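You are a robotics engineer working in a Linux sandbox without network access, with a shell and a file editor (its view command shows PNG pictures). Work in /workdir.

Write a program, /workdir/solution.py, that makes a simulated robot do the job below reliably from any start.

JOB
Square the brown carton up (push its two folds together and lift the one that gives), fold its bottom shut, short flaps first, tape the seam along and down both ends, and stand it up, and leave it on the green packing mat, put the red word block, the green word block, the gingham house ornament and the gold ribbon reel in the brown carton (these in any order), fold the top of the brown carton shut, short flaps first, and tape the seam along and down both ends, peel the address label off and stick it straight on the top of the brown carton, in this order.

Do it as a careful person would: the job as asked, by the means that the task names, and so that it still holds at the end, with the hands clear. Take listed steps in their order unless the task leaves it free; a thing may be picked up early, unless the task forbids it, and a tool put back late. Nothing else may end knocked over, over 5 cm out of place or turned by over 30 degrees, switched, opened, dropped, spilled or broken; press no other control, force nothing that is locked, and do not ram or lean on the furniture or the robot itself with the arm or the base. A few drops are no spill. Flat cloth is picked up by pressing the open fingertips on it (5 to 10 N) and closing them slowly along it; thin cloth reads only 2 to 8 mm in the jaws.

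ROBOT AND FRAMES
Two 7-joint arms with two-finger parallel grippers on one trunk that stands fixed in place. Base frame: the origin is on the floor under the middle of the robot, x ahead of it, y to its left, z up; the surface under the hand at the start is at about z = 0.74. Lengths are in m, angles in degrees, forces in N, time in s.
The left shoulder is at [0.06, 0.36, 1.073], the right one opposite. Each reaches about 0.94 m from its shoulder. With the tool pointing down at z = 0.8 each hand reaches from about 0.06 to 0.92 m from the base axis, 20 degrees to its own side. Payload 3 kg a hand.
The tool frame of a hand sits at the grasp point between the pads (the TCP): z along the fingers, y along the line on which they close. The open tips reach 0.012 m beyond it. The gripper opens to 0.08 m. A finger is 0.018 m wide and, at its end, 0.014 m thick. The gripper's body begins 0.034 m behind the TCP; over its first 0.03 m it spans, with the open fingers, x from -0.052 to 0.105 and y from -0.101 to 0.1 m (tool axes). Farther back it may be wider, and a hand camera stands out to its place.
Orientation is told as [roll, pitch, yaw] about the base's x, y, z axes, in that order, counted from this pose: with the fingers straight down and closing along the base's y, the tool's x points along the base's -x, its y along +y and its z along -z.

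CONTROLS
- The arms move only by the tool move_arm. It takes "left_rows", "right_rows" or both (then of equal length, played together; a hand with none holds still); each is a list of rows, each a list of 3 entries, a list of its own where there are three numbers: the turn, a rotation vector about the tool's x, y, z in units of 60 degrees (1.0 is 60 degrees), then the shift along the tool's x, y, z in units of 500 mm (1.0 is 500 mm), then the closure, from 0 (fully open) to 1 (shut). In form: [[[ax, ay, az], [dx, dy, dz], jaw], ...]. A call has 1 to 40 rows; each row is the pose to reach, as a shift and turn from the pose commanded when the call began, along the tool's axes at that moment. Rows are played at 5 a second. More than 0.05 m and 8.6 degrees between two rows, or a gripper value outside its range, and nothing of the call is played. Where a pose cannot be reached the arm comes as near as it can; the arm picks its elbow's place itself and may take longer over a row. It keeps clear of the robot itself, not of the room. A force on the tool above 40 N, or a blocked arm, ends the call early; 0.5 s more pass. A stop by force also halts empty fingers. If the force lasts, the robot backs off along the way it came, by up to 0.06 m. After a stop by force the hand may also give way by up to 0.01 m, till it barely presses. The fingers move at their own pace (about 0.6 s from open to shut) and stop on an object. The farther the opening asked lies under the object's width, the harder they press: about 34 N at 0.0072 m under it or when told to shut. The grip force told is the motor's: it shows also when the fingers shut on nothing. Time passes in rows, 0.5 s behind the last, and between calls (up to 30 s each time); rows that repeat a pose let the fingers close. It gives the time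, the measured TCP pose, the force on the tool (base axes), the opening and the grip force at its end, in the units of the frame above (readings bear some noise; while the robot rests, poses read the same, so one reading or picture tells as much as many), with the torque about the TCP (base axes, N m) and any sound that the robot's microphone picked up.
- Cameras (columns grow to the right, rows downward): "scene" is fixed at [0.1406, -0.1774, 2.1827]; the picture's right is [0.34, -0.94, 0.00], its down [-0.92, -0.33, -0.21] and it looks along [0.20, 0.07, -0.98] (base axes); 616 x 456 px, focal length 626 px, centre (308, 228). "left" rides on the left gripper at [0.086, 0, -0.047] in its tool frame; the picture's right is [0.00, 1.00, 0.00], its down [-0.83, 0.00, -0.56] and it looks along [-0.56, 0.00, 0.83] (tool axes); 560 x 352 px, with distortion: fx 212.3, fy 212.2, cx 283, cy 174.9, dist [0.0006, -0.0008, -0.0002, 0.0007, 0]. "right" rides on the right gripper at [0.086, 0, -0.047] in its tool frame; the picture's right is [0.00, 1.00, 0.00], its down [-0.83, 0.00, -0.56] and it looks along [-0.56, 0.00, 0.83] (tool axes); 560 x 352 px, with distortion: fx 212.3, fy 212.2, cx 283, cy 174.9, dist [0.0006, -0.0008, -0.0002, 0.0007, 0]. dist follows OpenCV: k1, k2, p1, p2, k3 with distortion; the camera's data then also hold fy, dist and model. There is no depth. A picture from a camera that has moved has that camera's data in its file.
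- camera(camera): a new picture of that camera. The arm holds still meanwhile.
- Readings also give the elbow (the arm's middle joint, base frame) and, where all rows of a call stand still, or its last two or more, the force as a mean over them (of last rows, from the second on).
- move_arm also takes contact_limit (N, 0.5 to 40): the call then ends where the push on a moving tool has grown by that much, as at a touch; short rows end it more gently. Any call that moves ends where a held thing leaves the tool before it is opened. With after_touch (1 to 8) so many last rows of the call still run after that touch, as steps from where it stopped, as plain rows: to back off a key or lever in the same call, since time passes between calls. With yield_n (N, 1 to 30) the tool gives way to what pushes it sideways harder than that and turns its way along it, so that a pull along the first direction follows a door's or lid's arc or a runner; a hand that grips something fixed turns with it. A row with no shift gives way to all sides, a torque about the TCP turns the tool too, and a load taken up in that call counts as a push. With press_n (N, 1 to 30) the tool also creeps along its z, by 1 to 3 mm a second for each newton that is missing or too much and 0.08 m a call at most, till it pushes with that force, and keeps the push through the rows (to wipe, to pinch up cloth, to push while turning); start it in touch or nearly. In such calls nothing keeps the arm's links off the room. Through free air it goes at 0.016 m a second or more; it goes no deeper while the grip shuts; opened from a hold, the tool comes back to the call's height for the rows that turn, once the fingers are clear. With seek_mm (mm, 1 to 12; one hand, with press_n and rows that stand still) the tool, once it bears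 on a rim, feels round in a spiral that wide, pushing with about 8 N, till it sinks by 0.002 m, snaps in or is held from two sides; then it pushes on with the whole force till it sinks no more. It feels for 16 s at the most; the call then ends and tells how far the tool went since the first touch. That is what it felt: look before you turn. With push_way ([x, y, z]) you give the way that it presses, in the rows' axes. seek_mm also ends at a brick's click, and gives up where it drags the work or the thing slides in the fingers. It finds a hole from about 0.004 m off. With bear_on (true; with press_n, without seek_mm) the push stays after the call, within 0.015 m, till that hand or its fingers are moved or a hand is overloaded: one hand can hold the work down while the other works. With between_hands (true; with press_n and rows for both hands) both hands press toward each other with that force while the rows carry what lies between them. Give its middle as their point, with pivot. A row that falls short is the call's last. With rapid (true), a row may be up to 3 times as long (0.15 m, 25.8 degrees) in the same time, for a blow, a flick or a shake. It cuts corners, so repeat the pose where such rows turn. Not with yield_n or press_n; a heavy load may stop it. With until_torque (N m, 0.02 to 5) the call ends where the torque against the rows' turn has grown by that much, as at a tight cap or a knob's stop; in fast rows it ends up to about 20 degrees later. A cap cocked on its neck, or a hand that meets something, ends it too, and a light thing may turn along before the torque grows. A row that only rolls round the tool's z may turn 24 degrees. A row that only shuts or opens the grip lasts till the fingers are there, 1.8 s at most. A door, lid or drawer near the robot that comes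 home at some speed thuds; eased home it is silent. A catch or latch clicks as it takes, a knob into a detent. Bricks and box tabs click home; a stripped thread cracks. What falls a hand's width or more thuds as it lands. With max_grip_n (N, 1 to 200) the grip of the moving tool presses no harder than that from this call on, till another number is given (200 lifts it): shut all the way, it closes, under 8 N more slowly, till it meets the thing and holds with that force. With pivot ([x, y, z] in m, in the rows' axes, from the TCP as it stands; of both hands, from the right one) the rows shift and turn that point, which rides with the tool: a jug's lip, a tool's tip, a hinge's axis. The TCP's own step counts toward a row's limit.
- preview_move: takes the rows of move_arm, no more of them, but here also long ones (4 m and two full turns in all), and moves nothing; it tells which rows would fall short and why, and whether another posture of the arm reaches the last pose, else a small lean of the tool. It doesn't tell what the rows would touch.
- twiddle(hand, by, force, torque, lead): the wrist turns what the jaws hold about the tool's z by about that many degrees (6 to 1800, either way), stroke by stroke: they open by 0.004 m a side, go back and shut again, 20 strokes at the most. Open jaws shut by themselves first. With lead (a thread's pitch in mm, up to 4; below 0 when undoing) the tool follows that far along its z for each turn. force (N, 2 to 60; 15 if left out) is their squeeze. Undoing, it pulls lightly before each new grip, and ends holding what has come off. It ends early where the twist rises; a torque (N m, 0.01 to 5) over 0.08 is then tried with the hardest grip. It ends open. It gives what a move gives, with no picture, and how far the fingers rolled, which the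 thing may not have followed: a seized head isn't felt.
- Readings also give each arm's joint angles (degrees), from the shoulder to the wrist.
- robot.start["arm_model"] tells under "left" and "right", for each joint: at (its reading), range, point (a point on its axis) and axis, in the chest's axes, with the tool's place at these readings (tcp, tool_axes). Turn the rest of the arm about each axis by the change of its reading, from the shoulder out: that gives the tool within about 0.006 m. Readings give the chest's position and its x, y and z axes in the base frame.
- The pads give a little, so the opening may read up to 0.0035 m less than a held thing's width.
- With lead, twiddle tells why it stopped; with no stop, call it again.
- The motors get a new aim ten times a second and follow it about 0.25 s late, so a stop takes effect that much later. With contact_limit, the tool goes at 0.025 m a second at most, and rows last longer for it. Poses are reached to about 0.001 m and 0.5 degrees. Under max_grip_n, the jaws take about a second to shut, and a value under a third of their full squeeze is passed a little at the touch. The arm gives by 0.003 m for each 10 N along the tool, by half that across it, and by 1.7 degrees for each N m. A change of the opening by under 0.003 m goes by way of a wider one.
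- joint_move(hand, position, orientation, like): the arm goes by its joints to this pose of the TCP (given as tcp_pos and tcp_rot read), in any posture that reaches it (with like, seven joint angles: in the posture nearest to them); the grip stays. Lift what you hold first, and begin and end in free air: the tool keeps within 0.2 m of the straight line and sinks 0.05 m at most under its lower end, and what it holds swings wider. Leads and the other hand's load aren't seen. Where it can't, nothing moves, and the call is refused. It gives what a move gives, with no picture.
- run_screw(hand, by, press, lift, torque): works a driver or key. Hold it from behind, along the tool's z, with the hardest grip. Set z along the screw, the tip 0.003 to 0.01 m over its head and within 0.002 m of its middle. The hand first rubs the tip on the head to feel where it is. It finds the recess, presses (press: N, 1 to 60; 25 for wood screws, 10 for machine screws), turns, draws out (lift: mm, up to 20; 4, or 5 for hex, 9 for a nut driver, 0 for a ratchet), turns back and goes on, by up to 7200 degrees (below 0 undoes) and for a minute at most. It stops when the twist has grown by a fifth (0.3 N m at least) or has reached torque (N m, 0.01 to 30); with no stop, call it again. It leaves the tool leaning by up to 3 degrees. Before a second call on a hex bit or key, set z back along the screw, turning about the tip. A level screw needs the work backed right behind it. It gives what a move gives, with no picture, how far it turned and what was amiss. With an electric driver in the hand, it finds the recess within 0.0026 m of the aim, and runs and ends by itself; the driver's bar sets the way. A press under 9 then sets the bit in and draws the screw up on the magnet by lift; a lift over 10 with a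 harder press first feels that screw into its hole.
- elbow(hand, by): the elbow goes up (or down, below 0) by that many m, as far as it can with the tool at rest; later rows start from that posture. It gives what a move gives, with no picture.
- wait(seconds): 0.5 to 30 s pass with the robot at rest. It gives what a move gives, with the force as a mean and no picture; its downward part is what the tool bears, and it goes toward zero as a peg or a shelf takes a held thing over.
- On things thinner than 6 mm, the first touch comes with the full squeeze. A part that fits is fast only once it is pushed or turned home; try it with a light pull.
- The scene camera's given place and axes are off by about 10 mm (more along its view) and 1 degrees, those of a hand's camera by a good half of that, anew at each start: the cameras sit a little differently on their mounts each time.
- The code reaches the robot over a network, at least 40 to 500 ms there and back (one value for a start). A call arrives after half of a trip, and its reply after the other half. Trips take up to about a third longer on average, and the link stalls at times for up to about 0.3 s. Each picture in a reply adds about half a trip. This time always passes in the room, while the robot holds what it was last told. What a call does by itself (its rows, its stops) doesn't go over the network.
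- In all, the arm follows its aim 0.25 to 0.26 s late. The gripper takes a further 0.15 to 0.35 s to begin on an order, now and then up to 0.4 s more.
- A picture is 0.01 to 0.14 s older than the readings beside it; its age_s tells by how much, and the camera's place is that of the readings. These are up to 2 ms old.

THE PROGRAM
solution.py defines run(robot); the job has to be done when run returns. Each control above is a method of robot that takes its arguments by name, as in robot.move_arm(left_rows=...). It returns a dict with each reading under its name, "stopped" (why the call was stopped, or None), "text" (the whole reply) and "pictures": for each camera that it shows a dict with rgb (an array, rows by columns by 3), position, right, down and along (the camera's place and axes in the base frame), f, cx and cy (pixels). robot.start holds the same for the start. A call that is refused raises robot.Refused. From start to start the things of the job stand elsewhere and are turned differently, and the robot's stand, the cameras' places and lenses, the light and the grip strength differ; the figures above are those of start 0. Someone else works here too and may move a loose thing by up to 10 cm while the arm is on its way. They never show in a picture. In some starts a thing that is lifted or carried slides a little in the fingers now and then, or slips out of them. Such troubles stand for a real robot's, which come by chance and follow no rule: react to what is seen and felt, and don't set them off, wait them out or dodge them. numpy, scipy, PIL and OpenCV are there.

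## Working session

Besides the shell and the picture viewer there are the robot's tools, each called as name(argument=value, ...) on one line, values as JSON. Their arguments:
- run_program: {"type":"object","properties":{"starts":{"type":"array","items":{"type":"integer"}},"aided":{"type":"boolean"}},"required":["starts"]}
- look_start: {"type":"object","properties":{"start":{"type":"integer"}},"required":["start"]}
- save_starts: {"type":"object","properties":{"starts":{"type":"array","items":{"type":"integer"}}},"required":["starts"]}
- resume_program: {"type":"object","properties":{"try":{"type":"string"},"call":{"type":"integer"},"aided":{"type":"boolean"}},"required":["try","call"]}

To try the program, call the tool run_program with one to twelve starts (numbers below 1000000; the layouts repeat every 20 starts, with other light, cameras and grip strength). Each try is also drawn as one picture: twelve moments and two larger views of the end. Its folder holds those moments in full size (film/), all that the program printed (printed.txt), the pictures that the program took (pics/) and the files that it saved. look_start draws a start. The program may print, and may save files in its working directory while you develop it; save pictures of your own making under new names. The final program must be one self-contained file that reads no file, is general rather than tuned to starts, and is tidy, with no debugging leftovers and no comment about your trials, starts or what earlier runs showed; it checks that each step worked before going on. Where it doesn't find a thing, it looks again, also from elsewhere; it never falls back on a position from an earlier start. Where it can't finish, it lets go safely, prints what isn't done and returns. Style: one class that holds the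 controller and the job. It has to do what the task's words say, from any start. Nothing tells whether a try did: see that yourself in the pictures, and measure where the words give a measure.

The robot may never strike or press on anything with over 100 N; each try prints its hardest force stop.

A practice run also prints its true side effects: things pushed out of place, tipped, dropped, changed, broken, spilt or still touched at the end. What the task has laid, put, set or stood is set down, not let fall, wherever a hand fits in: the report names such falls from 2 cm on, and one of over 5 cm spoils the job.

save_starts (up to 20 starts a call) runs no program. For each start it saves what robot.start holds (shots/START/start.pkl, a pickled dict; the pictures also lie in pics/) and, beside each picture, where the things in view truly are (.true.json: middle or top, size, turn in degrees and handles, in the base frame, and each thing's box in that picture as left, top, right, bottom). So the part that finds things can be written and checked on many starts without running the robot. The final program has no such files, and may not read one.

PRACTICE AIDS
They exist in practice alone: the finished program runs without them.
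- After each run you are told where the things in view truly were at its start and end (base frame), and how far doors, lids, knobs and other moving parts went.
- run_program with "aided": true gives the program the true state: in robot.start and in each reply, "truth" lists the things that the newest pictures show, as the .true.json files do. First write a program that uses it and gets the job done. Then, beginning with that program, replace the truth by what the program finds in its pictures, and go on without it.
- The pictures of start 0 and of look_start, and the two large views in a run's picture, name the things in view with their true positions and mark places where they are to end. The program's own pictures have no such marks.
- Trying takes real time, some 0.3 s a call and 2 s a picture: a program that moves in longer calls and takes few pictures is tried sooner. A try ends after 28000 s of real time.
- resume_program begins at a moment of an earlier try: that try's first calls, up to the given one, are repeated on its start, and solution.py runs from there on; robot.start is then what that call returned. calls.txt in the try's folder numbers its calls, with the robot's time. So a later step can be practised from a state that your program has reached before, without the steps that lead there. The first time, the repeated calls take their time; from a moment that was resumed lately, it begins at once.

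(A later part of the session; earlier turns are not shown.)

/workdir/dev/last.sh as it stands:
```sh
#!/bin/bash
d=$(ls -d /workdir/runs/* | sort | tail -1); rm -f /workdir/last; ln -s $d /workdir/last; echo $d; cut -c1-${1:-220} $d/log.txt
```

resume_program(try="040_start0", call=192, aided=true)

```text
start 0: the program ran to its end; ended at 480 s after 10 calls; force stops 0; side effects: order gun is still touched; picture: runs/041_start0/film.png
truly, at the start (base frame, m): green packing mat top [0.466, -0.185, 0.74], turned -90.0 degrees; red word block middle [0.48, 0.197, 0.758], turned 6.0 degrees; brown carton inside top [0.416, -0.161, 0.818], turned -80.0 degrees; green word block middle [0.363, 0.28, 0.758], turned -130.0 degrees; gingham house ornament middle [0.381, 0.039, 0.751], turned -166.0 degrees; gold ribbon reel middle [0.38, 0.152, 0.754], turned 53.0 degrees; address label middle [0.611, 0.14, 0.815], turned -110.0 degrees; label feeder middle [0.647, 0.127, 0.777], turned -110.0 degrees; brown carton back top flap middle [0.574, -0.286, 0.751], turned to 0.0 degrees (shut 90.0, open 0.0); brown carton back wall middle [0.486, -0.301, 0.751], turned to 178.0 degrees (shut 90.0, open 0.0); red tape gun middle [0.491, -0.519, 0.769], turned 24.0 degrees; brown carton back bottom flap middle [0.399, -0.316, 0.751], turned to 0.0 degrees (shut 90.0, open 0.0); brown carton front top flap middle [0.548, -0.138, 0.742], turned to 0.0 degrees (shut 90.0, open 0.0); carton leaflet middle [0.868, -0.276, 0.873], turned -83.0 degrees; brown carton left top flap middle [0.538, -0.104, 0.748], turned to 0.0 degrees (shut 90.0, open 0.0); brown carton left wall middle [0.454, -0.119, 0.748], turned to 2.0 degrees (shut 90.0, open 0.0)
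truly, at the end (base frame, m): brown carton middle [0.475, -0.063, 0.866], turned -135.0 degrees; red word block middle [0.48, 0.197, 0.758], turned 6.0 degrees; brown carton inside top [0.529, -0.118, 0.911], turned -135.0 degrees; green word block middle [0.363, 0.28, 0.758], turned -130.0 degrees; gingham house ornament middle [0.381, 0.039, 0.751], turned -166.0 degrees; gold ribbon reel middle [0.38, 0.152, 0.754], turned 53.0 degrees; address label middle [0.611, 0.14, 0.815], turned -110.0 degrees; red tape gun middle [0.697, -0.087, 1.135], turned 42.0 degrees; brown carton front bottom flap middle [0.493, -0.081, 0.946], turned to 41.6 degrees (shut 90.0, open 0.0); brown carton right bottom flap middle [0.477, -0.169, 0.913], turned to 90.9 degrees (shut 90.0, open 0.0); brown carton back bottom flap middle [0.565, -0.153, 0.944], turned to 44.4 degrees (shut 90.0, open 0.0); brown carton right wall middle [0.45, -0.196, 0.866], turned to 90.1 degrees (shut 90.0, open 0.0); brown carton left bottom flap middle [0.582, -0.066, 0.912], turned to 91.4 degrees (shut 90.0, open 0.0); brown carton back wall middle [0.584, -0.172, 0.866], turned to 89.9 degrees (shut 90.0, open 0.0); brown carton left wall middle [0.609, -0.039, 0.866], turned to 90.1 degrees (shut 90.0, open 0.0); brown carton front top flap middle [0.476, -0.063, 0.778], turned to 1.1 degrees (shut 90.0, open 0.0)
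truly, parts that move: brown carton back top flap turns from 90 (shut) to 0 (open) degrees: 0 at the start, 0 to 1.3 on the way, 1.2 at the end; brown carton back wall turns from 90 (shut) to 0 (open) degrees: 178 at the start, 89.3 to 178 on the way, 89.9 at the end; brown carton back bottom flap turns from 90 (shut) to 0 (open) degrees: 0 at the start, -51.6 to 86.9 on the way, 44.4 at the end; brown carton front top flap turns from 90 (shut) to 0 (open) degrees: 0 at the start, 0 to 1.1 on the way, 1.1 at the end; brown carton left top flap turns from 90 (shut) to 0 (open) degrees: 0 at the start, 0 to 0 on the way, 0 at the end; brown carton left wall turns from 90 (shut) to 0 (open) degrees: 2 at the start, 2 to 90.7 on the way, 90.1 at the end; brown carton front bottom flap turns from 90 (shut) to 0 (open) degrees: -43.3 at the start, -57 to 84.2 on the way, 41.6 at the end; brown carton left bottom flap turns from 90 (shut) to 0 (open) degrees: 0 at the start, 0 to 155.5 on the way, 91.4 at the end
```

```bash
cd /workdir; dev/last.sh 250
```

```text
/workdir/runs/041_start0
#7 [-31,-27,-1,146,27,49,-72]
#10  ! right hand out of reach, approached as far as the arm can: row 18 (row 18: the arm is stretched; short by 0.01 m and 0.0 degrees)
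#10 EXC Trouble('a pose is out of reach') [('job', 748), ('tape_seam', 593), ('move', 708), ('move', 190), ('play', 211)] [69,10,-8,110,-29,72,-62] [-1,61,28,24,40,123,78]
#10 END t=479
```

```bash
cd /workdir && wc -l src/*.py dev/*.py && cat src/p0.py src/p1.py
```

```text
  139 src/p0.py
  137 src/p1.py
  135 src/p3.py
  114 src/p4.py
  105 src/p5.py
   14 dev/base0.py
  115 dev/core.py
  115 dev/d.py
   24 dev/e1.py
   28 dev/e10.py
   34 dev/e2.py
   27 dev/e3.py
   26 dev/e4.py
   20 dev/e5.py
    6 dev/e6.py
    8 dev/e7.py
    7 dev/e8.py
   23 dev/e9.py
   13 dev/k1.py
   18 dev/k2.py
   13 dev/k3.py
   33 dev/k4.py
    6 dev/k5.py
   45 dev/kin.py
   16 dev/lay.py
    6 dev/lay2.py
    8 dev/lay3.py
  141 dev/lib.py
   35 dev/m1.py
   63 dev/mock.py
   17 dev/mont.py
    8 dev/q1.py
   20 dev/q2.py
    5 dev/tr.py
   36 dev/vt.py
    1 dev/x0.py
   12 dev/x1.py
    7 dev/x2.py
 1580 total
"""Set up a flat carton, pack it, tape it shut and label it, with two arms."""
import cv2
import numpy as np
from scipy import ndimage, optimize
from scipy.spatial.transform import Rotation

X, Y, Z = np.eye(3)
HANDS = ('left', 'right')
SIDE = {'left': -1, 'right': 1}
DOWN = np.diag([-1.0, 1.0, -1.0])
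TABLE = 0.74

# The hand camera's place in the tool frame, and the axes (right, down, along)
# of the part of its picture that the fingers leave free.
LENS = np.array([0.086, 0.0, -0.047])
LENS_AXES = np.array([[0, 1, 0], [-0.914, 0, -0.407], [-0.407, 0, 0.914]]).T

# The carton: half its length and width over the walls, and its parts.
HALF_L, HALF_W = 0.1125, 0.078
FLAP, BOARD = 0.074, 0.003
LONG_HINGE, SHORT_HINGE = 0.051, 0.047
FLAT_L, FLAT_W, SLOT = 0.37, 0.248, 0.15
LYING, UPENDED, UPRIGHT = TABLE + 0.078, TABLE + 0.126, TABLE + 0.0525  # heights of its centre

# The tape gun, in its own frame: the origin on the handle, x toward the nose, y toward the roll.
ROLLER = np.array([0.2415, -0.0305, 0.0])
GUN_GRIP, GUN_TILT, GUN_HEIGHT = 0.045, 25, TABLE + 0.029

# Joint angles from which the arms can roll the carton away from the robot or toward it.
ROLL_POSTURES = {90: {'left': [8, 15, 27, 137, 79, 26, -129], 'right': [4, 7, -6, 146, 60, 48, -140]},
                 -90: {'left': [12, 30, 15, 105, 50, 85, -66], 'right': [-3, 28, 0, 106, 33, 103, -86]}}

# The things to pack: length, width and height.
ITEMS = {
    'red word block': (0.085, 0.04, 0.036),
    'green word block': (0.085, 0.04, 0.036),
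    'gingham house ornament': (0.05, 0.068, 0.022),
    'gold ribbon reel': (0.054, 0.054, 0.028),
}

# Each thing as rounded boxes in its own frame:
# x, y, half length, half width, radius, height.
SHAPES = {name: [(0, 0, a / 2, b / 2, 0, c)] for name, (a, b, c) in ITEMS.items()}
SHAPES['gold ribbon reel'] = [(0, 0, 0, 0, 0.027, 0.028)]
SHAPES['label feeder'] = [(0, 0, 0.06, 0.059, 0, 0.075), (0, -0.04, 0.03, 0.045, 0, 0.076)]
SHAPES['tape gun'] = [(0.005, 0, 0.06, 0.012, 0, 0.045), (0.155, -0.02, 0.095, 0.027, 0, 0.058),
                      (0.12, 0.026, 0, 0, 0.052, 0.058)]

# Points on the underside of a hand, in the tool frame, without the fingers.
HAND_HULL = np.array(
    [(x, y, -0.036) for x in (-0.025, 0.025) for y in np.linspace(-0.102, 0.102, 9)]
    + [(x, y, z) for x, z in ((-0.052, -0.04), (-0.052, -0.08), (0.05, -0.06), (0.075, -0.045),
                              (0.103, -0.035), (0.113, -0.06)) for y in (-0.02, 0.02)])


class Trouble(Exception):
    """A step did not work and the job cannot go on."""


def vec(*parts):
    return np.array(parts, float)


def unit(v):
    return np.asarray(v, float) / np.linalg.norm(v)


def cos(deg):
    return np.cos(np.radians(deg))


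def sin(deg):
    return np.sin(np.radians(deg))


def heading(deg):
    return vec(cos(deg), sin(deg), 0)


def bearing(v):
    return np.degrees(np.arctan2(v[1], v[0]))


def wrap(deg, period=360):
    return (deg + period / 2) % period - period / 2


def level(p, z=0.0):
    return vec(p[0], p[1], z)


def turn(axis, deg):
    return Rotation.from_rotvec(unit(axis) * np.radians(deg)).as_matrix()


def axes(z, x):
    """The tool's axes with the fingers along z and the camera's side toward x."""
    z = unit(z)
    x = unit(x - z * (x @ z))
    return np.column_stack([x, np.cross(z, x), z])


def leaning(inward, tilt, camera=-1):
    """The hand leans back from `inward`; its camera is outside (-1) or inside (1)."""
    return axes(inward * sin(tilt) - Z * cos(tilt), camera * inward)


def tip_edge(R, toward):
    """From the TCP to the edge of the fingertips that lies farthest `toward`."""
    return R @ vec(0.009 * np.clip(8 * (R[:, 0] @ toward), -1, 1), 0, 0.012)


def view_pose(eye, target, right):
    """The tool's pose at which its camera looks from `eye` at `target`."""
    along = unit(target - eye)
    right = unit(right - along * (right @ along))
    camera = np.column_stack([right, np.cross(along, right), along])
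    R = Rotation.from_matrix(camera @ LENS_AXES.T).as_matrix()
    return eye - R @ LENS, R


def hand_points(p, R, jaw):
    gap = 0.04 * (1 - jaw)
    fingers = [(x, side * (gap + y), z) for x in (-0.009, 0.009) for side in (-1, 1)
               for y, z in ((0, 0.012), (0.014, 0.012), (0.02, -0.01), (0.026, -0.03))]
    return p + np.vstack([HAND_HULL, fingers]) @ R.T


def clearance(points, things):
    """The least distance of the points (last axis but one) from the things."""
    least = np.full(points.shape[:-1], 1.0)
    for name, (place, yaw) in things.items():
        a, b = (points - place) @ heading(yaw), (points - place) @ heading(yaw + 90)
        for x, y, half_x, half_y, radius, height in SHAPES[name]:
            aside = np.hypot(np.maximum(abs(a - x) - half_x, 0), np.maximum(abs(b - y) - half_y, 0))
            least = np.minimum(least, np.maximum(aside - radius, points[..., 2] - TABLE - height))
    return least.min(axis=-1)


class Packer:
    """The controller of the two arms, and the job."""

    def __init__(self, robot):
        self.robot = robot
        self.read = dict(robot.start)
        self.aim = {hand: self.pose(hand) for hand in HANDS}
        self.jaw = {hand: 0.0 for hand in HANDS}
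        self.sounds = ''
        self.mount = {hand: np.zeros(6) for hand in HANDS}
        self.things = {}
        self.mat = self.centre = self.u = None

    # ------------------------------------------------------------ controller

    def call(self, control, **args):
        reply = getattr(self.robot, control)(**args)
        self.read.update(reply)
        self.sounds += ' '.join(line for line in reply['text'].split('\n') if 'heard' in line)
        return reply

    def pose(self, hand):
        R = Rotation.from_euler('xyz', self.read[hand + '_tcp_rot'], degrees=True).as_matrix()
        return vec(*self.read[hand + '_tcp_pos']), R @ DOWN

    def force(self, hand):
        """The mean force on the tool over the still rows that ended the last call."""
        return vec(*self.read[hand + '_mean force'])

    def move(self, left=None, right=None, speed=0.22, spin=40, still=0, **options):
        """Takes the hands through waypoints (position, axes[, jaw]), both in step."""
        paths = {hand: [path] if isinstance(path, tuple) else list(path)
                 for hand, path in zip(HANDS, (left, right)) if path is not None}
        rows = {hand: [] for hand in paths}
        last = {hand: (*self.aim[hand], self.jaw[hand]) for hand in paths}
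        for points in zip(*paths.values()):
            goal = {hand: (*point, last[hand][2])[:3] for hand, point in zip(paths, points)}
            twist = {h: Rotation.from_matrix(last[h][1].T @ goal[h][1]).as_rotvec() for h in paths}
            seconds = max(max(np.linalg.norm(goal[h][0] - last[h][0]) / speed,
                              np.degrees(np.linalg.norm(twist[h])) / spin) for h in paths)
            count = max(1, int(np.ceil(5 * seconds - 1e-6)))
            for hand in paths:
                (p, R, _), (q, _, jaw) = last[hand], goal[hand]
                rows[hand] += [(p + (q - p) * k, R @ Rotation.from_rotvec(twist[hand] * k).as_matrix(), jaw)
                               for k in np.arange(1, count + 1) / count]
            last = goal
        for hand in paths:
            rows[hand] += rows[hand][-1:] * still
        total = len(rows[hand])
        for part in np.array_split(np.arange(total), -(-total // 40)):
            reply = self.play({hand: [rows[hand][i] for i in part] for hand in paths}, options)
            if reply['stopped']:
                break
        return reply

    def play(self, rows, options):
        args = {}
        for hand, poses in rows.items():
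            p0, R0 = self.aim[hand]
            args[hand + '_rows'] = [
                [(Rotation.from_matrix(R0.T @ R).as_rotvec(degrees=True) / 60).tolist(),
                 (R0.T @ (p - p0) / 0.5).tolist(), float(jaw)] for p, R, jaw in poses]
        reply = self.call('move_arm', **args, **options)
        short = 'out of reach' in reply['text']
        for hand, poses in rows.items():
            self.aim[hand], self.jaw[hand] = poses[-1][:2], poses[-1][2]
            if reply['stopped'] or short or 'press_n' in options:
                p, R = self.pose(hand)
                give = R.T @ vec(*reply[hand + '_contact_force']) * vec(0.00015, 0.00015, 0.0003)
                self.aim[hand] = p - R @ give, R
        if short:
            raise Trouble('a pose is out of reach')
        if reply['stopped'] and 'contact_limit' not in options:
            raise Trouble('a move was stopped: ' + reply['stopped'])
        return reply

    def move_one(self, hand, path, **options):
        return self.move(**{hand: path}, **options)

    def move_both(self, place, steps, **options):
        """Takes each hand through place(hand, *step) for all steps."""
        return self.move(*([place(hand, *step) for step in steps] for hand in HANDS), **options)

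    def shifted(self, hand, by):
        p, R = self.aim[hand]
        return p + by, R

    def grip(self, hand, jaw, **options):
        self.move_one(hand, (*self.aim[hand], jaw), still=2, **options)
        return self.read[hand + '_grip_width']

    def swing(self, hand, pose, like=None):
        """Goes through free air by the joints, into the posture nearest to `like`."""
        p, R = pose[:2]
        rpy = Rotation.from_matrix(R @ DOWN).as_euler('xyz', degrees=True)
        if like is None:
            azimuth = bearing(p - 0.21 * R[:, 2] - vec(0.06, -0.36 * SIDE[hand], 0))
            yaw = wrap(bearing(-R[:, 0]) - 50 * SIDE[hand]) + 50 * SIDE[hand]
            like = [SIDE[hand] * azimuth, 15, 0, 125, 0, 50, SIDE[hand] * (azimuth - yaw)]
        try:
            reply = self.call('joint_move', hand=hand, position=p.tolist(), orientation=rpy.tolist(),
                              like=[float(q) for q in like])
        except self.robot.Refused as refusal:
            raise Trouble('the %s arm cannot get there: %s' % (hand, refusal))
        self.aim[hand] = self.pose(hand) if reply['stopped'] else (p, R)
        if reply['stopped']:
            raise Trouble('a move was stopped: ' + reply['stopped'])

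    def free_height(self):
        """The height at which a hand passes over all that is on the table."""
        return (TABLE + 0.05 if self.centre is None else self.centre[2]) + 0.185

    def rise(self, *hands):
        """Lifts the hands to the free height and draws each a little to its own side."""
        paths = {}
        for hand in hands:
            p, R = self.aim[hand]
            p = level(p, max(p[2], self.free_height()))
            paths[hand] = [(p, R), (p - SIDE[hand] * 0.05 * Y, R)]
        self.move(**paths)

    def hover(self, place, step, postures=None):
        """Swings both hands to over place(hand, *step), well apart, and takes them there."""
        goal = {hand: place(hand, *step) for hand in HANDS}
        over = {hand: (level(p, max(p[2], self.free_height())), R, jaw) for hand, (p, R, jaw) in goal.items()}
        for hand in sorted(HANDS, key=lambda h: SIDE[h] * (goal[h][0] - self.aim[h][0])[1]):
            p, R, _ = over[hand]
            self.swing(hand, (p - SIDE[hand] * 0.06 * Y, R), postures and postures[hand])
        self.move(**{hand: [over[hand], goal[hand]] for hand in HANDS})

    def rest_pose(self, hand):
        return vec(0.45, self.mat[1] + (0.42 if hand == 'left' else -0.36), 1.08), DOWN

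    def park(self, hand):
        if np.linalg.norm(self.aim[hand][0] - self.rest_pose(hand)[0]) > 0.01:
            self.swing(hand, self.rest_pose(hand))
```

```bash
cd /workdir && cat src/p3.py src/p4.py src/p5.py
```

```text
    # -------------------------------------------------------------- squaring

    @staticmethod
    def fold_pose(hand, u, angle, radius=0.148):
        """A hand's pose, from the flat carton's middle, with the end walls raised by `angle`.

        The left fingers are the stop at the left fold. They push the carton along as the
        right fold comes up, and take their fold up a little to make room for the camera.
        """
        slide = np.interp(angle, [8, 78], [0, 0.09])
        if hand == 'left':
            R = leaning(u, np.interp(angle, [46, 86], [0, 38]))
            lift = np.interp(angle, [40, 86], [0, 0.036])
            tip = u * (slide - FLAT_L / 2 + lift / 12) + Z * (TABLE + 0.003 + lift)
            return tip - tip_edge(R, u), R, 0.65
        R = leaning(-u, 10, camera=1)
        hinge = u * (slide + FLAT_L / 2 - SLOT) + Z * (TABLE + 0.003)
        return hinge + radius * (u * cos(angle) + Z * sin(angle)) - tip_edge(R, -u), R, 0.65

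    def flat_room(self, middles, yaw, far):
        """How near the flat carton comes to things, to the line x = far or to the table's edge."""
        steps = np.linspace(-0.5, 0.5, 25)
        rim = np.array([(a * FLAT_L, b * FLAT_W, TABLE) for k in steps
                        for a, b in ((k, -0.5), (k, 0.5), (-0.5, k), (0.5, k))])
        points = middles[..., None, :] + rim @ turn(Z, yaw).T
        return np.minimum.reduce([clearance(points, self.things), far - points[..., 0].max(axis=-1),
                                  middles[..., 0] - self.mat[0] + 0.1])

    def plan_drag(self, middle, yaw):
        """Waypoints (middle, yaw) to the place with most room for squaring, and that room."""
        far = max(self.mat[0] + 0.25, middle[0] + (FLAT_L * abs(cos(yaw)) + FLAT_W * abs(sin(yaw))) / 2 + 0.006)
        spots = self.mat + np.array([(x, y, 0) for x in np.arange(-0.06, 0.11, 0.01)
                                     for y in np.arange(-0.12, 0.09, 0.01)])
        goals = []
        for goal_yaw in range(-120, -69, 5):
            room = np.minimum(self.flat_room(spots, goal_yaw, far) + 0.01,
                              self.squaring_room(spots, heading(goal_yaw)))
            cost = (0.0001 * abs(goal_yaw + 90) + 0.03 * np.linalg.norm(spots - self.mat + 0.03 * Y, axis=1)
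                    + 0.1 * np.maximum(0.47 - spots[:, 0], 0) - np.minimum(room, 0.022))
            wrist = np.degrees(np.arctan2(spots[:, 1] + 0.34, spots[:, 0] - 0.06)) - goal_yaw
            cost += 0.003 * np.maximum(wrist - 136, 0)
            goals += [(cost[k], spots[k], yaw + wrap(goal_yaw - yaw)) for k in np.argsort(cost)[:8]]
        need = min(self.flat_room(middle, yaw, far) - 0.002, 0.01)
        detours = np.array(sorted(((x, y, 0) for x in np.arange(-0.1, 0.101, 0.02)
                                   for y in np.arange(-0.1, 0.101, 0.02)), key=np.linalg.norm))
        for _, goal, goal_yaw in sorted(goals, key=lambda g: g[0]):
            ways = [(middle + (goal - middle) * k + detours * sin(180 * k), yaw + (goal_yaw - yaw) * k)
                    for k in np.linspace(0, 1, 13)]
            free = np.min([self.flat_room(*way, far) for way in ways], axis=0) >= need
            if free.any():
                return [(places[free.argmax()], way_yaw) for places, way_yaw in ways]
        raise Trouble('there is no room to square the carton')

    def squaring_room(self, middles, u):
        points = []
        for hand in HANDS:
            p, R, jaw = self.fold_pose(hand, u, 2)
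            points.append(hand_points(p + u * SIDE[hand] * 0.012, R, jaw))
            points += [hand_points(*self.fold_pose(hand, u, angle)) for angle in (25, 50, 70, 86)]
        return clearance(middles[..., None, :] + np.vstack(points), self.things)

    def drag_flat(self, way):
        """Slides the flat carton along the waypoints under the open fingertips of both hands."""
        mean = (way[0][1] + way[-1][1]) / 2
        flip = 180 * (abs(wrap(mean + 90)) > 90)

        def place(hand, middle, yaw, z):
            wrist = yaw - mean + wrap(mean + 90 - 60 * SIDE[hand], 180) + 60 * SIDE[hand]
            aside = turn(Z, yaw + flip) @ vec(0.078, 0.045 if wrap(mean + flip + 90) < 0 else -0.045, 0)
            return level(middle + SIDE[hand] * aside, z), turn(Z, wrist) @ DOWN, 0.0

        self.hover(place, (*way[0], TABLE + 0.032))
        depth = {}
        for hand in HANDS:
            if not self.move_one(hand, place(hand, *way[0], TABLE + 0.015), contact_limit=3)['stopped']:
                raise Trouble('the flat carton is not under the hand')
            depth[hand] = self.pose(hand)[0][2] - 0.0015
        self.move_both(lambda hand, middle, yaw: place(hand, middle, yaw, depth[hand]), way, speed=0.06, spin=15)
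        self.rise(*HANDS)

    def square_up(self):
        middle, yaw = self.find_flat()
        for _ in range(4):
            way = self.plan_drag(middle, yaw)
            goal, goal_yaw = way[-1]
            room = self.squaring_room(goal, heading(goal_yaw))
            if (np.linalg.norm(goal - middle) < 0.035 and abs(wrap(goal_yaw - yaw)) < 12
                    and self.squaring_room(middle, heading(yaw)) > min(room - 0.004, 0.012)):
                break
            self.drag_flat(way)
            middle, yaw = self.find_flat(*way[-1])
        self.raise_walls(middle, heading(yaw))

    def raise_walls(self, middle, u):
        """Pushes the folds together, lifts the right one and bends the creases past square."""
        def place(hand, angle, radius=SLOT, out=0.0, up=0.0):
            p, R, jaw = self.fold_pose(hand, u, angle, radius)
            return middle + p + u * SIDE[hand] * out + Z * up, R, jaw

        self.hover(place, (2, SLOT, 0.012, 0.03))
        self.move_both(place, [(2, SLOT, 0.012)], speed=0.06)
        self.move_both(place, [(2,)], speed=0.03, still=3)
        radius, angle = SLOT, 2.0
        for _ in range(14):
            push = self.force('right') @ u
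            if push > 13.5:
                break
            radius -= np.clip((15 - push) * 0.0005, 0.0005, 0.003)
            self.move(right=place('right', angle, radius), speed=0.03, still=3)
        else:
            raise Trouble('the folds of the flat carton were not felt')

        hands = HANDS
        while angle < 150:
            push = self.force('right') @ (u * cos(angle) + Z * sin(angle))
            if angle > 120 and self.force('right') @ (u * sin(angle) - Z * cos(angle)) > 6:
                break
            radius += np.clip((push - np.interp(angle, [10, 30, 65, 80, 92, 125], [16, 12, 12, 17, 15, 4])) * 0.0003,
                              -0.002, 0.002)
            if not 0.125 < radius < 0.165:
                raise Trouble('the fold slipped off the fingertips')
            angle += 2 if angle < 14 or angle > 126 else 4
            self.move(**{hand: place(hand, angle, radius) for hand in hands}, speed=0.04, still=3)
            if angle >= 86 and len(hands) == 2:
                hands = ('right',)
                self.move(left=self.shifted('left', -0.012 * u), speed=0.02)
                p, R = self.aim['left']
                self.move(left=[(p + 0.06 * Z - 0.03 * u, R), (p + 0.2 * Z - 0.18 * u, leaning(u, 10))], speed=0.15)
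                self.move(right=self.aim['right'], still=3)
        self.move(right=[place('right', a, radius + out) for a, out in
                         ((angle - 8, 0.001), (115, 0.002), (100, 0.005), (90, 0.012), (85, 0.06))], speed=0.06)
        self.u = u
        self.centre = level(middle + u * (0.09 - FLAT_L / 2 + HALF_L), LYING)
        self.rise(*HANDS)

    # ------------------------------------------------- carrying and folding

    @staticmethod
    def squeeze_pose(hand, u, hold, rolled=0.0, out=0.0):
        """A hand's pose on its end wall, from the carton's centre, after a roll about its length."""
        across, up, pitch, tilts = hold
        inward = -SIDE[hand] * u
        T = turn(-u, rolled)
        R = T @ turn(-u, pitch) @ leaning(inward, tilts[hand == 'right'])
        tip = T @ (np.cross(Z, u) * across + Z * up) - inward * (HALF_L + out)
        return tip - R @ vec(-0.009, 0, 0.012), R, 0.72 if pitch else 0.5

    def carry(self, goal, goal_yaw, hold=(0, 0.033, 0, (15, 15)), roll=0):
        """Squeezes the end walls between the hands and sets the carton down at `goal`.

        `hold` tells where the fingertips touch (across and up from the walls' middles) and how
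        the hands are pitched and tilted. On the way the carton rolls about its length by `roll`.
        """
        start, yaw = self.centre, bearing(self.u)

        def place(hand, k, z, out, upright=False):
            u = heading(yaw + wrap(goal_yaw - yaw) * k)
            p, R, jaw = self.squeeze_pose(hand, u, hold, roll * k, out)
            if upright:
                R = turn(u, hold[2] + roll * k) @ R
            return level(start + (goal - start) * k, z) + p, R, jaw

        self.hover(place, (0, start[2] + 0.11, 0.025, roll > 0), ROLL_POSTURES.get(roll))
        self.move_both(place, [(0, start[2] + 0.06, 0.025), (0, start[2], 0.016)], speed=0.15)
        self.move_both(place, [(0, start[2], -0.003)], speed=0.03, still=3)
        if min(self.force(hand) @ self.u * SIDE[hand] for hand in HANDS) < 1.5:
            raise Trouble('the carton is not between the hands')
        high = TABLE + 0.16 if roll else start[2] + 0.012
        self.move_both(place, [(0, high, -0.003)], speed=0.1)
        self.move_both(place, [(k, high, -0.003) for k in np.linspace(0, 1, 13)[1:]], speed=0.1, spin=25)
        self.move_both(place, [(1, goal[2] + 0.008, -0.003)], speed=0.08)
        self.move_both(place, [(1, goal[2] - 0.001, -0.003)], speed=0.02, still=2)
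        self.move_both(place, [(1, goal[2], 0.016)], speed=0.04)
        self.move_both(place, [(1, goal[2] + 0.06, 0.025), (1, goal[2] + 0.12, 0.025, True)], speed=0.15)
        self.centre, self.u = goal, heading(goal_yaw)
        self.rise(*HANDS)

    def spot(self, wish, yaw, holds=(), margin=(0.025, 0.055)):
        """The place nearest to `wish` where the carton and the hands that hold it are clear of things.

        `holds` lists (height of the centre, hold, rolled) for the hands' poses.
        """
        half = vec(HALF_L + margin[0], HALF_W + margin[1], 0)
        points = [np.array([(a, b, 0) for k in np.linspace(-1, 1, 21) for a, b in
                            ((k, -1), (k, 1), (-1, k), (1, k))]) * half @ turn(Z, yaw).T + Z * (TABLE + 0.02)]
        points += [Z * z + hand_points(*self.squeeze_pose(hand, heading(yaw), hold, rolled, 0.016))
                   for z, hold, rolled in holds for hand in HANDS]
        shifts = np.array([(a, b, 0) for a in np.arange(-0.04, 0.051, 0.005) for b in np.arange(-0.13, 0.08, 0.005)])
        room = clearance(level(wish) + shifts[:, None] + np.vstack(points), self.things)
        cost = np.linalg.norm(shifts * (1.5, 1, 0), axis=1) - 10 * np.minimum(room, 0.012)
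        return wish + shifts[cost.argmin()]

    def roll_over(self, hold, roll, height, x=0.49):
        """Rolls the carton a quarter turn, so that its centre ends at `height`."""
        start = self.spot(vec(0.49, -0.14, self.centre[2]), -90, [(self.centre[2], hold, 0)])
        if np.linalg.norm(start - self.centre) > 0.012 or abs(wrap(bearing(self.u) + 90)) > 6:
            self.carry(start, -90, (0, 0.045 if self.centre[2] == LYING else 0.033, 0, (10, 6)))
        self.carry(self.spot(vec(x, -0.14, height), -90, [(height, hold, roll)]), -90, hold, roll)

    def hinge(self, long, inward):
        """The middle of the upper hinge of the long or short flap that folds `inward`."""
        if long:
            return self.centre + Z * LONG_HINGE - inward * (HALF_W - BOARD / 2)
        return self.centre + Z * SHORT_HINGE - inward * (HALF_L - BOARD / 2)

    def spread(self, long):
        """Bends two flaps outward, each with the inner one of two open fingers."""
        def place(hand, angle, gap=0.0, up=0.0):
            inward = SIDE[hand] * (np.cross(Z, self.u) if long else -self.u)
            R = leaning(-SIDE[hand] * self.u, 12 - 8 * SIDE[hand]) if long else axes(-Z, -np.cross(Z, self.u))
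            R = turn(np.cross(inward, Z), 14) @ R
            along, back = Z * cos(angle) + inward * sin(angle), Z * sin(angle) - inward * cos(angle)
            corner = self.hinge(long, inward) - long * 0.05 * self.u + along * 0.055 - back * (BOARD / 2 + gap)
            finger = R[:, 1] * np.sign(R[:, 1] @ inward) * 0.04
            return corner - tip_edge(R, back) - finger + Z * up, R, 0.0

        self.hover(place, (0, 0.016, 0.05))
        self.move_both(place, [(0, 0.016)], speed=0.12)
        self.move_both(place, [(a,) for a in np.arange(-8, -89, -8)], speed=0.06)
        self.call('wait', seconds=3)
        self.move_both(place, [(-65,), (-45,), (-25, 0, 0.01), (-20, 0, 0.05)], speed=0.12)
        self.rise(*HANDS)

    def flap_pose(self, hand, long, angle, gap=0.0, up=0.0):
        """A hand's pose with its open fingertips on the outside of its flap, folded in by `angle`."""
        inward = -SIDE[hand] * (np.cross(Z, self.u) if long else self.u)
        tilt = np.interp(angle, [0, 60], [20, 35]) if long else np.interp(angle, [60, 120], [8, 0])
        reach = (np.interp(angle, [48, 65], [0.056, 0.04]) if long
                 else np.interp(angle, [0, 70, 110, 160], [0.055, 0.052, 0.038, 0.034]))
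        R, slope = leaning(inward, tilt), max(angle, -tilt)
        normal = inward * cos(slope) - Z * sin(slope)
        point = (self.hinge(long, inward) + FLAP * (Z * cos(angle) + inward * sin(angle))
                 - (FLAP - reach) * (Z * cos(slope) + inward * sin(slope)))
        return point - normal * (BOARD / 2 + gap) - tip_edge(R, normal) + Z * up, R, 0.3

    def fold(self, long, rest):
        """Folds two flaps in from the angle `rest`, each hand from its own side."""
        def place(hand, *step):
            return self.flap_pose(hand, long, *step)

        self.hover(place, (rest, 0.02, 0.05))
        self.move_both(place, [(rest, 0.02)], speed=0.12)
        last = 90 if long else 162
        self.move_both(place, [(a,) for a in np.linspace(rest, last, (last - rest) // 9)], speed=0.05)
        self.call('wait', seconds=5)
        back = [(70,), (50,), (35, 0.005), (30, 0.02, 0.03)] if long else [(140,), (120,), (100,), (90, 0, 0.01)]
        self.move_both(place, back, speed=0.1)
        self.rise(*HANDS)

    # ---------------------------------------------------------------- taping

    def gun_grasp(self):
        """The right hand's pose on the handle of the gun as it lies."""
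        place, yaw = self.things['tape gun']
        return level(place + heading(yaw) * GUN_GRIP, GUN_HEIGHT), leaning(heading(yaw), GUN_TILT)

    def gun_pose(self, along, up, lean, across=0.0):
        """The right hand's pose with the roller's axle at this place over the carton's top.

        The gun travels along u, handle first; `lean` is its slope from the upright.
        """
        nose, side = -Z * cos(lean) - self.u * sin(lean), np.cross(Z, self.u)
        gun = np.column_stack([nose, np.cross(side, nose), side])
        roller = self.centre + self.u * along + side * across + Z * (LONG_HINGE + BOARD / 2 + up)
        return roller - gun @ (ROLLER - X * GUN_GRIP), gun @ leaning(X, GUN_TILT)

    def holder_pose(self, along, up, tilt, jaw=0.45):
        """The left hand's pose with its fingertips on both sides of the seam."""
        R = leaning(self.u, tilt)
        return self.centre + self.u * along + Z * (LONG_HINGE + BOARD / 2 + up) - tip_edge(R, -Z), R, jaw

    def take_gun(self):
        p, R = self.gun_grasp()
        self.swing('right', (p + 0.25 * Z, R))
        self.move(right=[(p + 0.06 * Z, R, 0.3), (p, R)], speed=0.15)
        if not 0.012 < self.grip('right', 1.0, max_grip_n=200) < 0.03:
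            raise Trouble('the tape gun is not in the hand')
        self.move(right=(p + 0.02 * Z, R), speed=0.05)
        self.move(right=(p + 0.33 * Z, R), speed=0.15)

    def return_gun(self):
        p, R = self.gun_grasp()
        self.move(right=(p + 0.33 * Z, R))
        self.move(right=(p + 0.025 * Z, R), speed=0.15)
        self.move(right=(p, R), speed=0.03)
        self.grip('right', 0.3)
        self.move(right=(p + 0.07 * Z, R), speed=0.1)
        self.rise('right')

    def hold_down(self, along, tilt):
        self.move(left=self.holder_pose(along, -0.001, tilt), speed=0.03)
        self.move(left=self.aim['left'], still=7, press_n=15, bear_on=True,
                  push_way=(self.aim['left'][1].T @ -Z).tolist())

    def run_roller(self, pose, normal, gain, offset, stations, push):
        """Presses the roller on a face and rolls it through the stations; returns the last offset.

        pose(station, offset) is the hand's pose, with the offset counted along the face's normal.
        """
        self.move(right=pose(stations[0], offset), speed=0.05, still=3)
        first = offset
        for station in stations:
            for _ in range(16):
                offset -= np.clip((push - (self.force('right') - self.weight) @ normal) * gain, -0.002, 0.002)
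                if abs(first - offset) > 0.03:
                    raise Trouble('the tape roller does not find the carton')
                self.move(right=pose(station, offset), speed=0.03, spin=15, still=4)
                if (self.force('right') - self.weight) @ normal > push - 1:
                    break
        return offset

    def tape_seam(self):
        """Tapes up one end, along the seam and down the other, with the left hand holding the flaps."""
        u, w = self.u, np.cross(Z, self.u)
        waiting = self.holder_pose(0.075, 0.12, -30, 0.0)
        self.swing('left', (waiting[0] - 0.1 * w, waiting[1]), [55, 20, 0, 110, 0, 80, -80])
        self.move(right=[self.gun_pose(0.05, 0.08, 3, 0.15), self.gun_pose(-0.15, 0.07, 3, 0.08),
                         self.gun_pose(-0.16, 0.02, 3)], still=8)
        self.weight = self.force('right')

        self.move(left=[waiting, self.holder_pose(0.075, 0.05, -30, 0.0)])
        self.move(left=[self.holder_pose(0.075, 0.053 * cos(a), -30, 1 - (0.0765 - 0.053 * sin(a)) / 0.04)
                        for a in (46, 55, 65, 75, 85)], speed=0.02)
        self.hold_down(0.075, -30)

        self.move(right=self.gun_pose(-0.145, -0.056, 3), speed=0.1)
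        out = self.run_roller(lambda up, out: self.gun_pose(-out, up, 3), -u, 0.001, 0.134,
                              np.linspace(-0.056, -0.008, 5), 5.5)
        self.move(right=[self.gun_pose(-out - 0.011, -0.008, 3), self.gun_pose(-out - 0.011, 0.02, 3),
                         self.gun_pose(-0.106, 0.022, 3)], speed=0.05)

        def on_top(along, up):
            return self.gun_pose(along, up, np.interp(along, [-0.106, -0.05, -0.01, 0.1], [3, -22, -22, 55]))
        up = self.run_roller(on_top, Z, 0.0003, 0.02, np.linspace(-0.106, -0.01, 9), 7)
        self.move(left=self.holder_pose(0.08, 0.03, -30), speed=0.04)
        p, R, _ = self.holder_pose(0.08, 0.08, -30)
        self.move(left=[(p, R), (p - 0.2 * w + 0.05 * Z, R)], speed=0.15)
        self.run_roller(on_top, Z, 0.0003, up, np.linspace(-0.01, 0.106, 13), 7)

        p, R, _ = self.holder_pose(-0.05, 0.08, 20)
        self.move(left=[(p - 0.15 * w + 0.05 * Z, R), (p, R), self.holder_pose(-0.05, 0.012, 20)], speed=0.15)
        self.hold_down(-0.05, 20)
        self.move(right=[self.gun_pose(0.106, 0.022, 55), self.gun_pose(0.134, 0.02, 65),
                         self.gun_pose(0.134, -0.008, 68)], speed=0.05, spin=15)
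        out = self.run_roller(lambda up, out: self.gun_pose(out, up, 68), u, 0.0004, 0.132,
                              np.linspace(-0.008, -0.056, 5), 6)
        self.cut(out)

    def cut(self, out):
        self.move(right=self.gun_pose(out + 0.11, -0.04, 68), speed=0.05)
        self.move(right=self.gun_pose(out + 0.1, 0.1, 50, 0.05), speed=0.1)
        self.move(left=self.holder_pose(-0.05, 0.03, 20), speed=0.05)
        self.rise('left')
```

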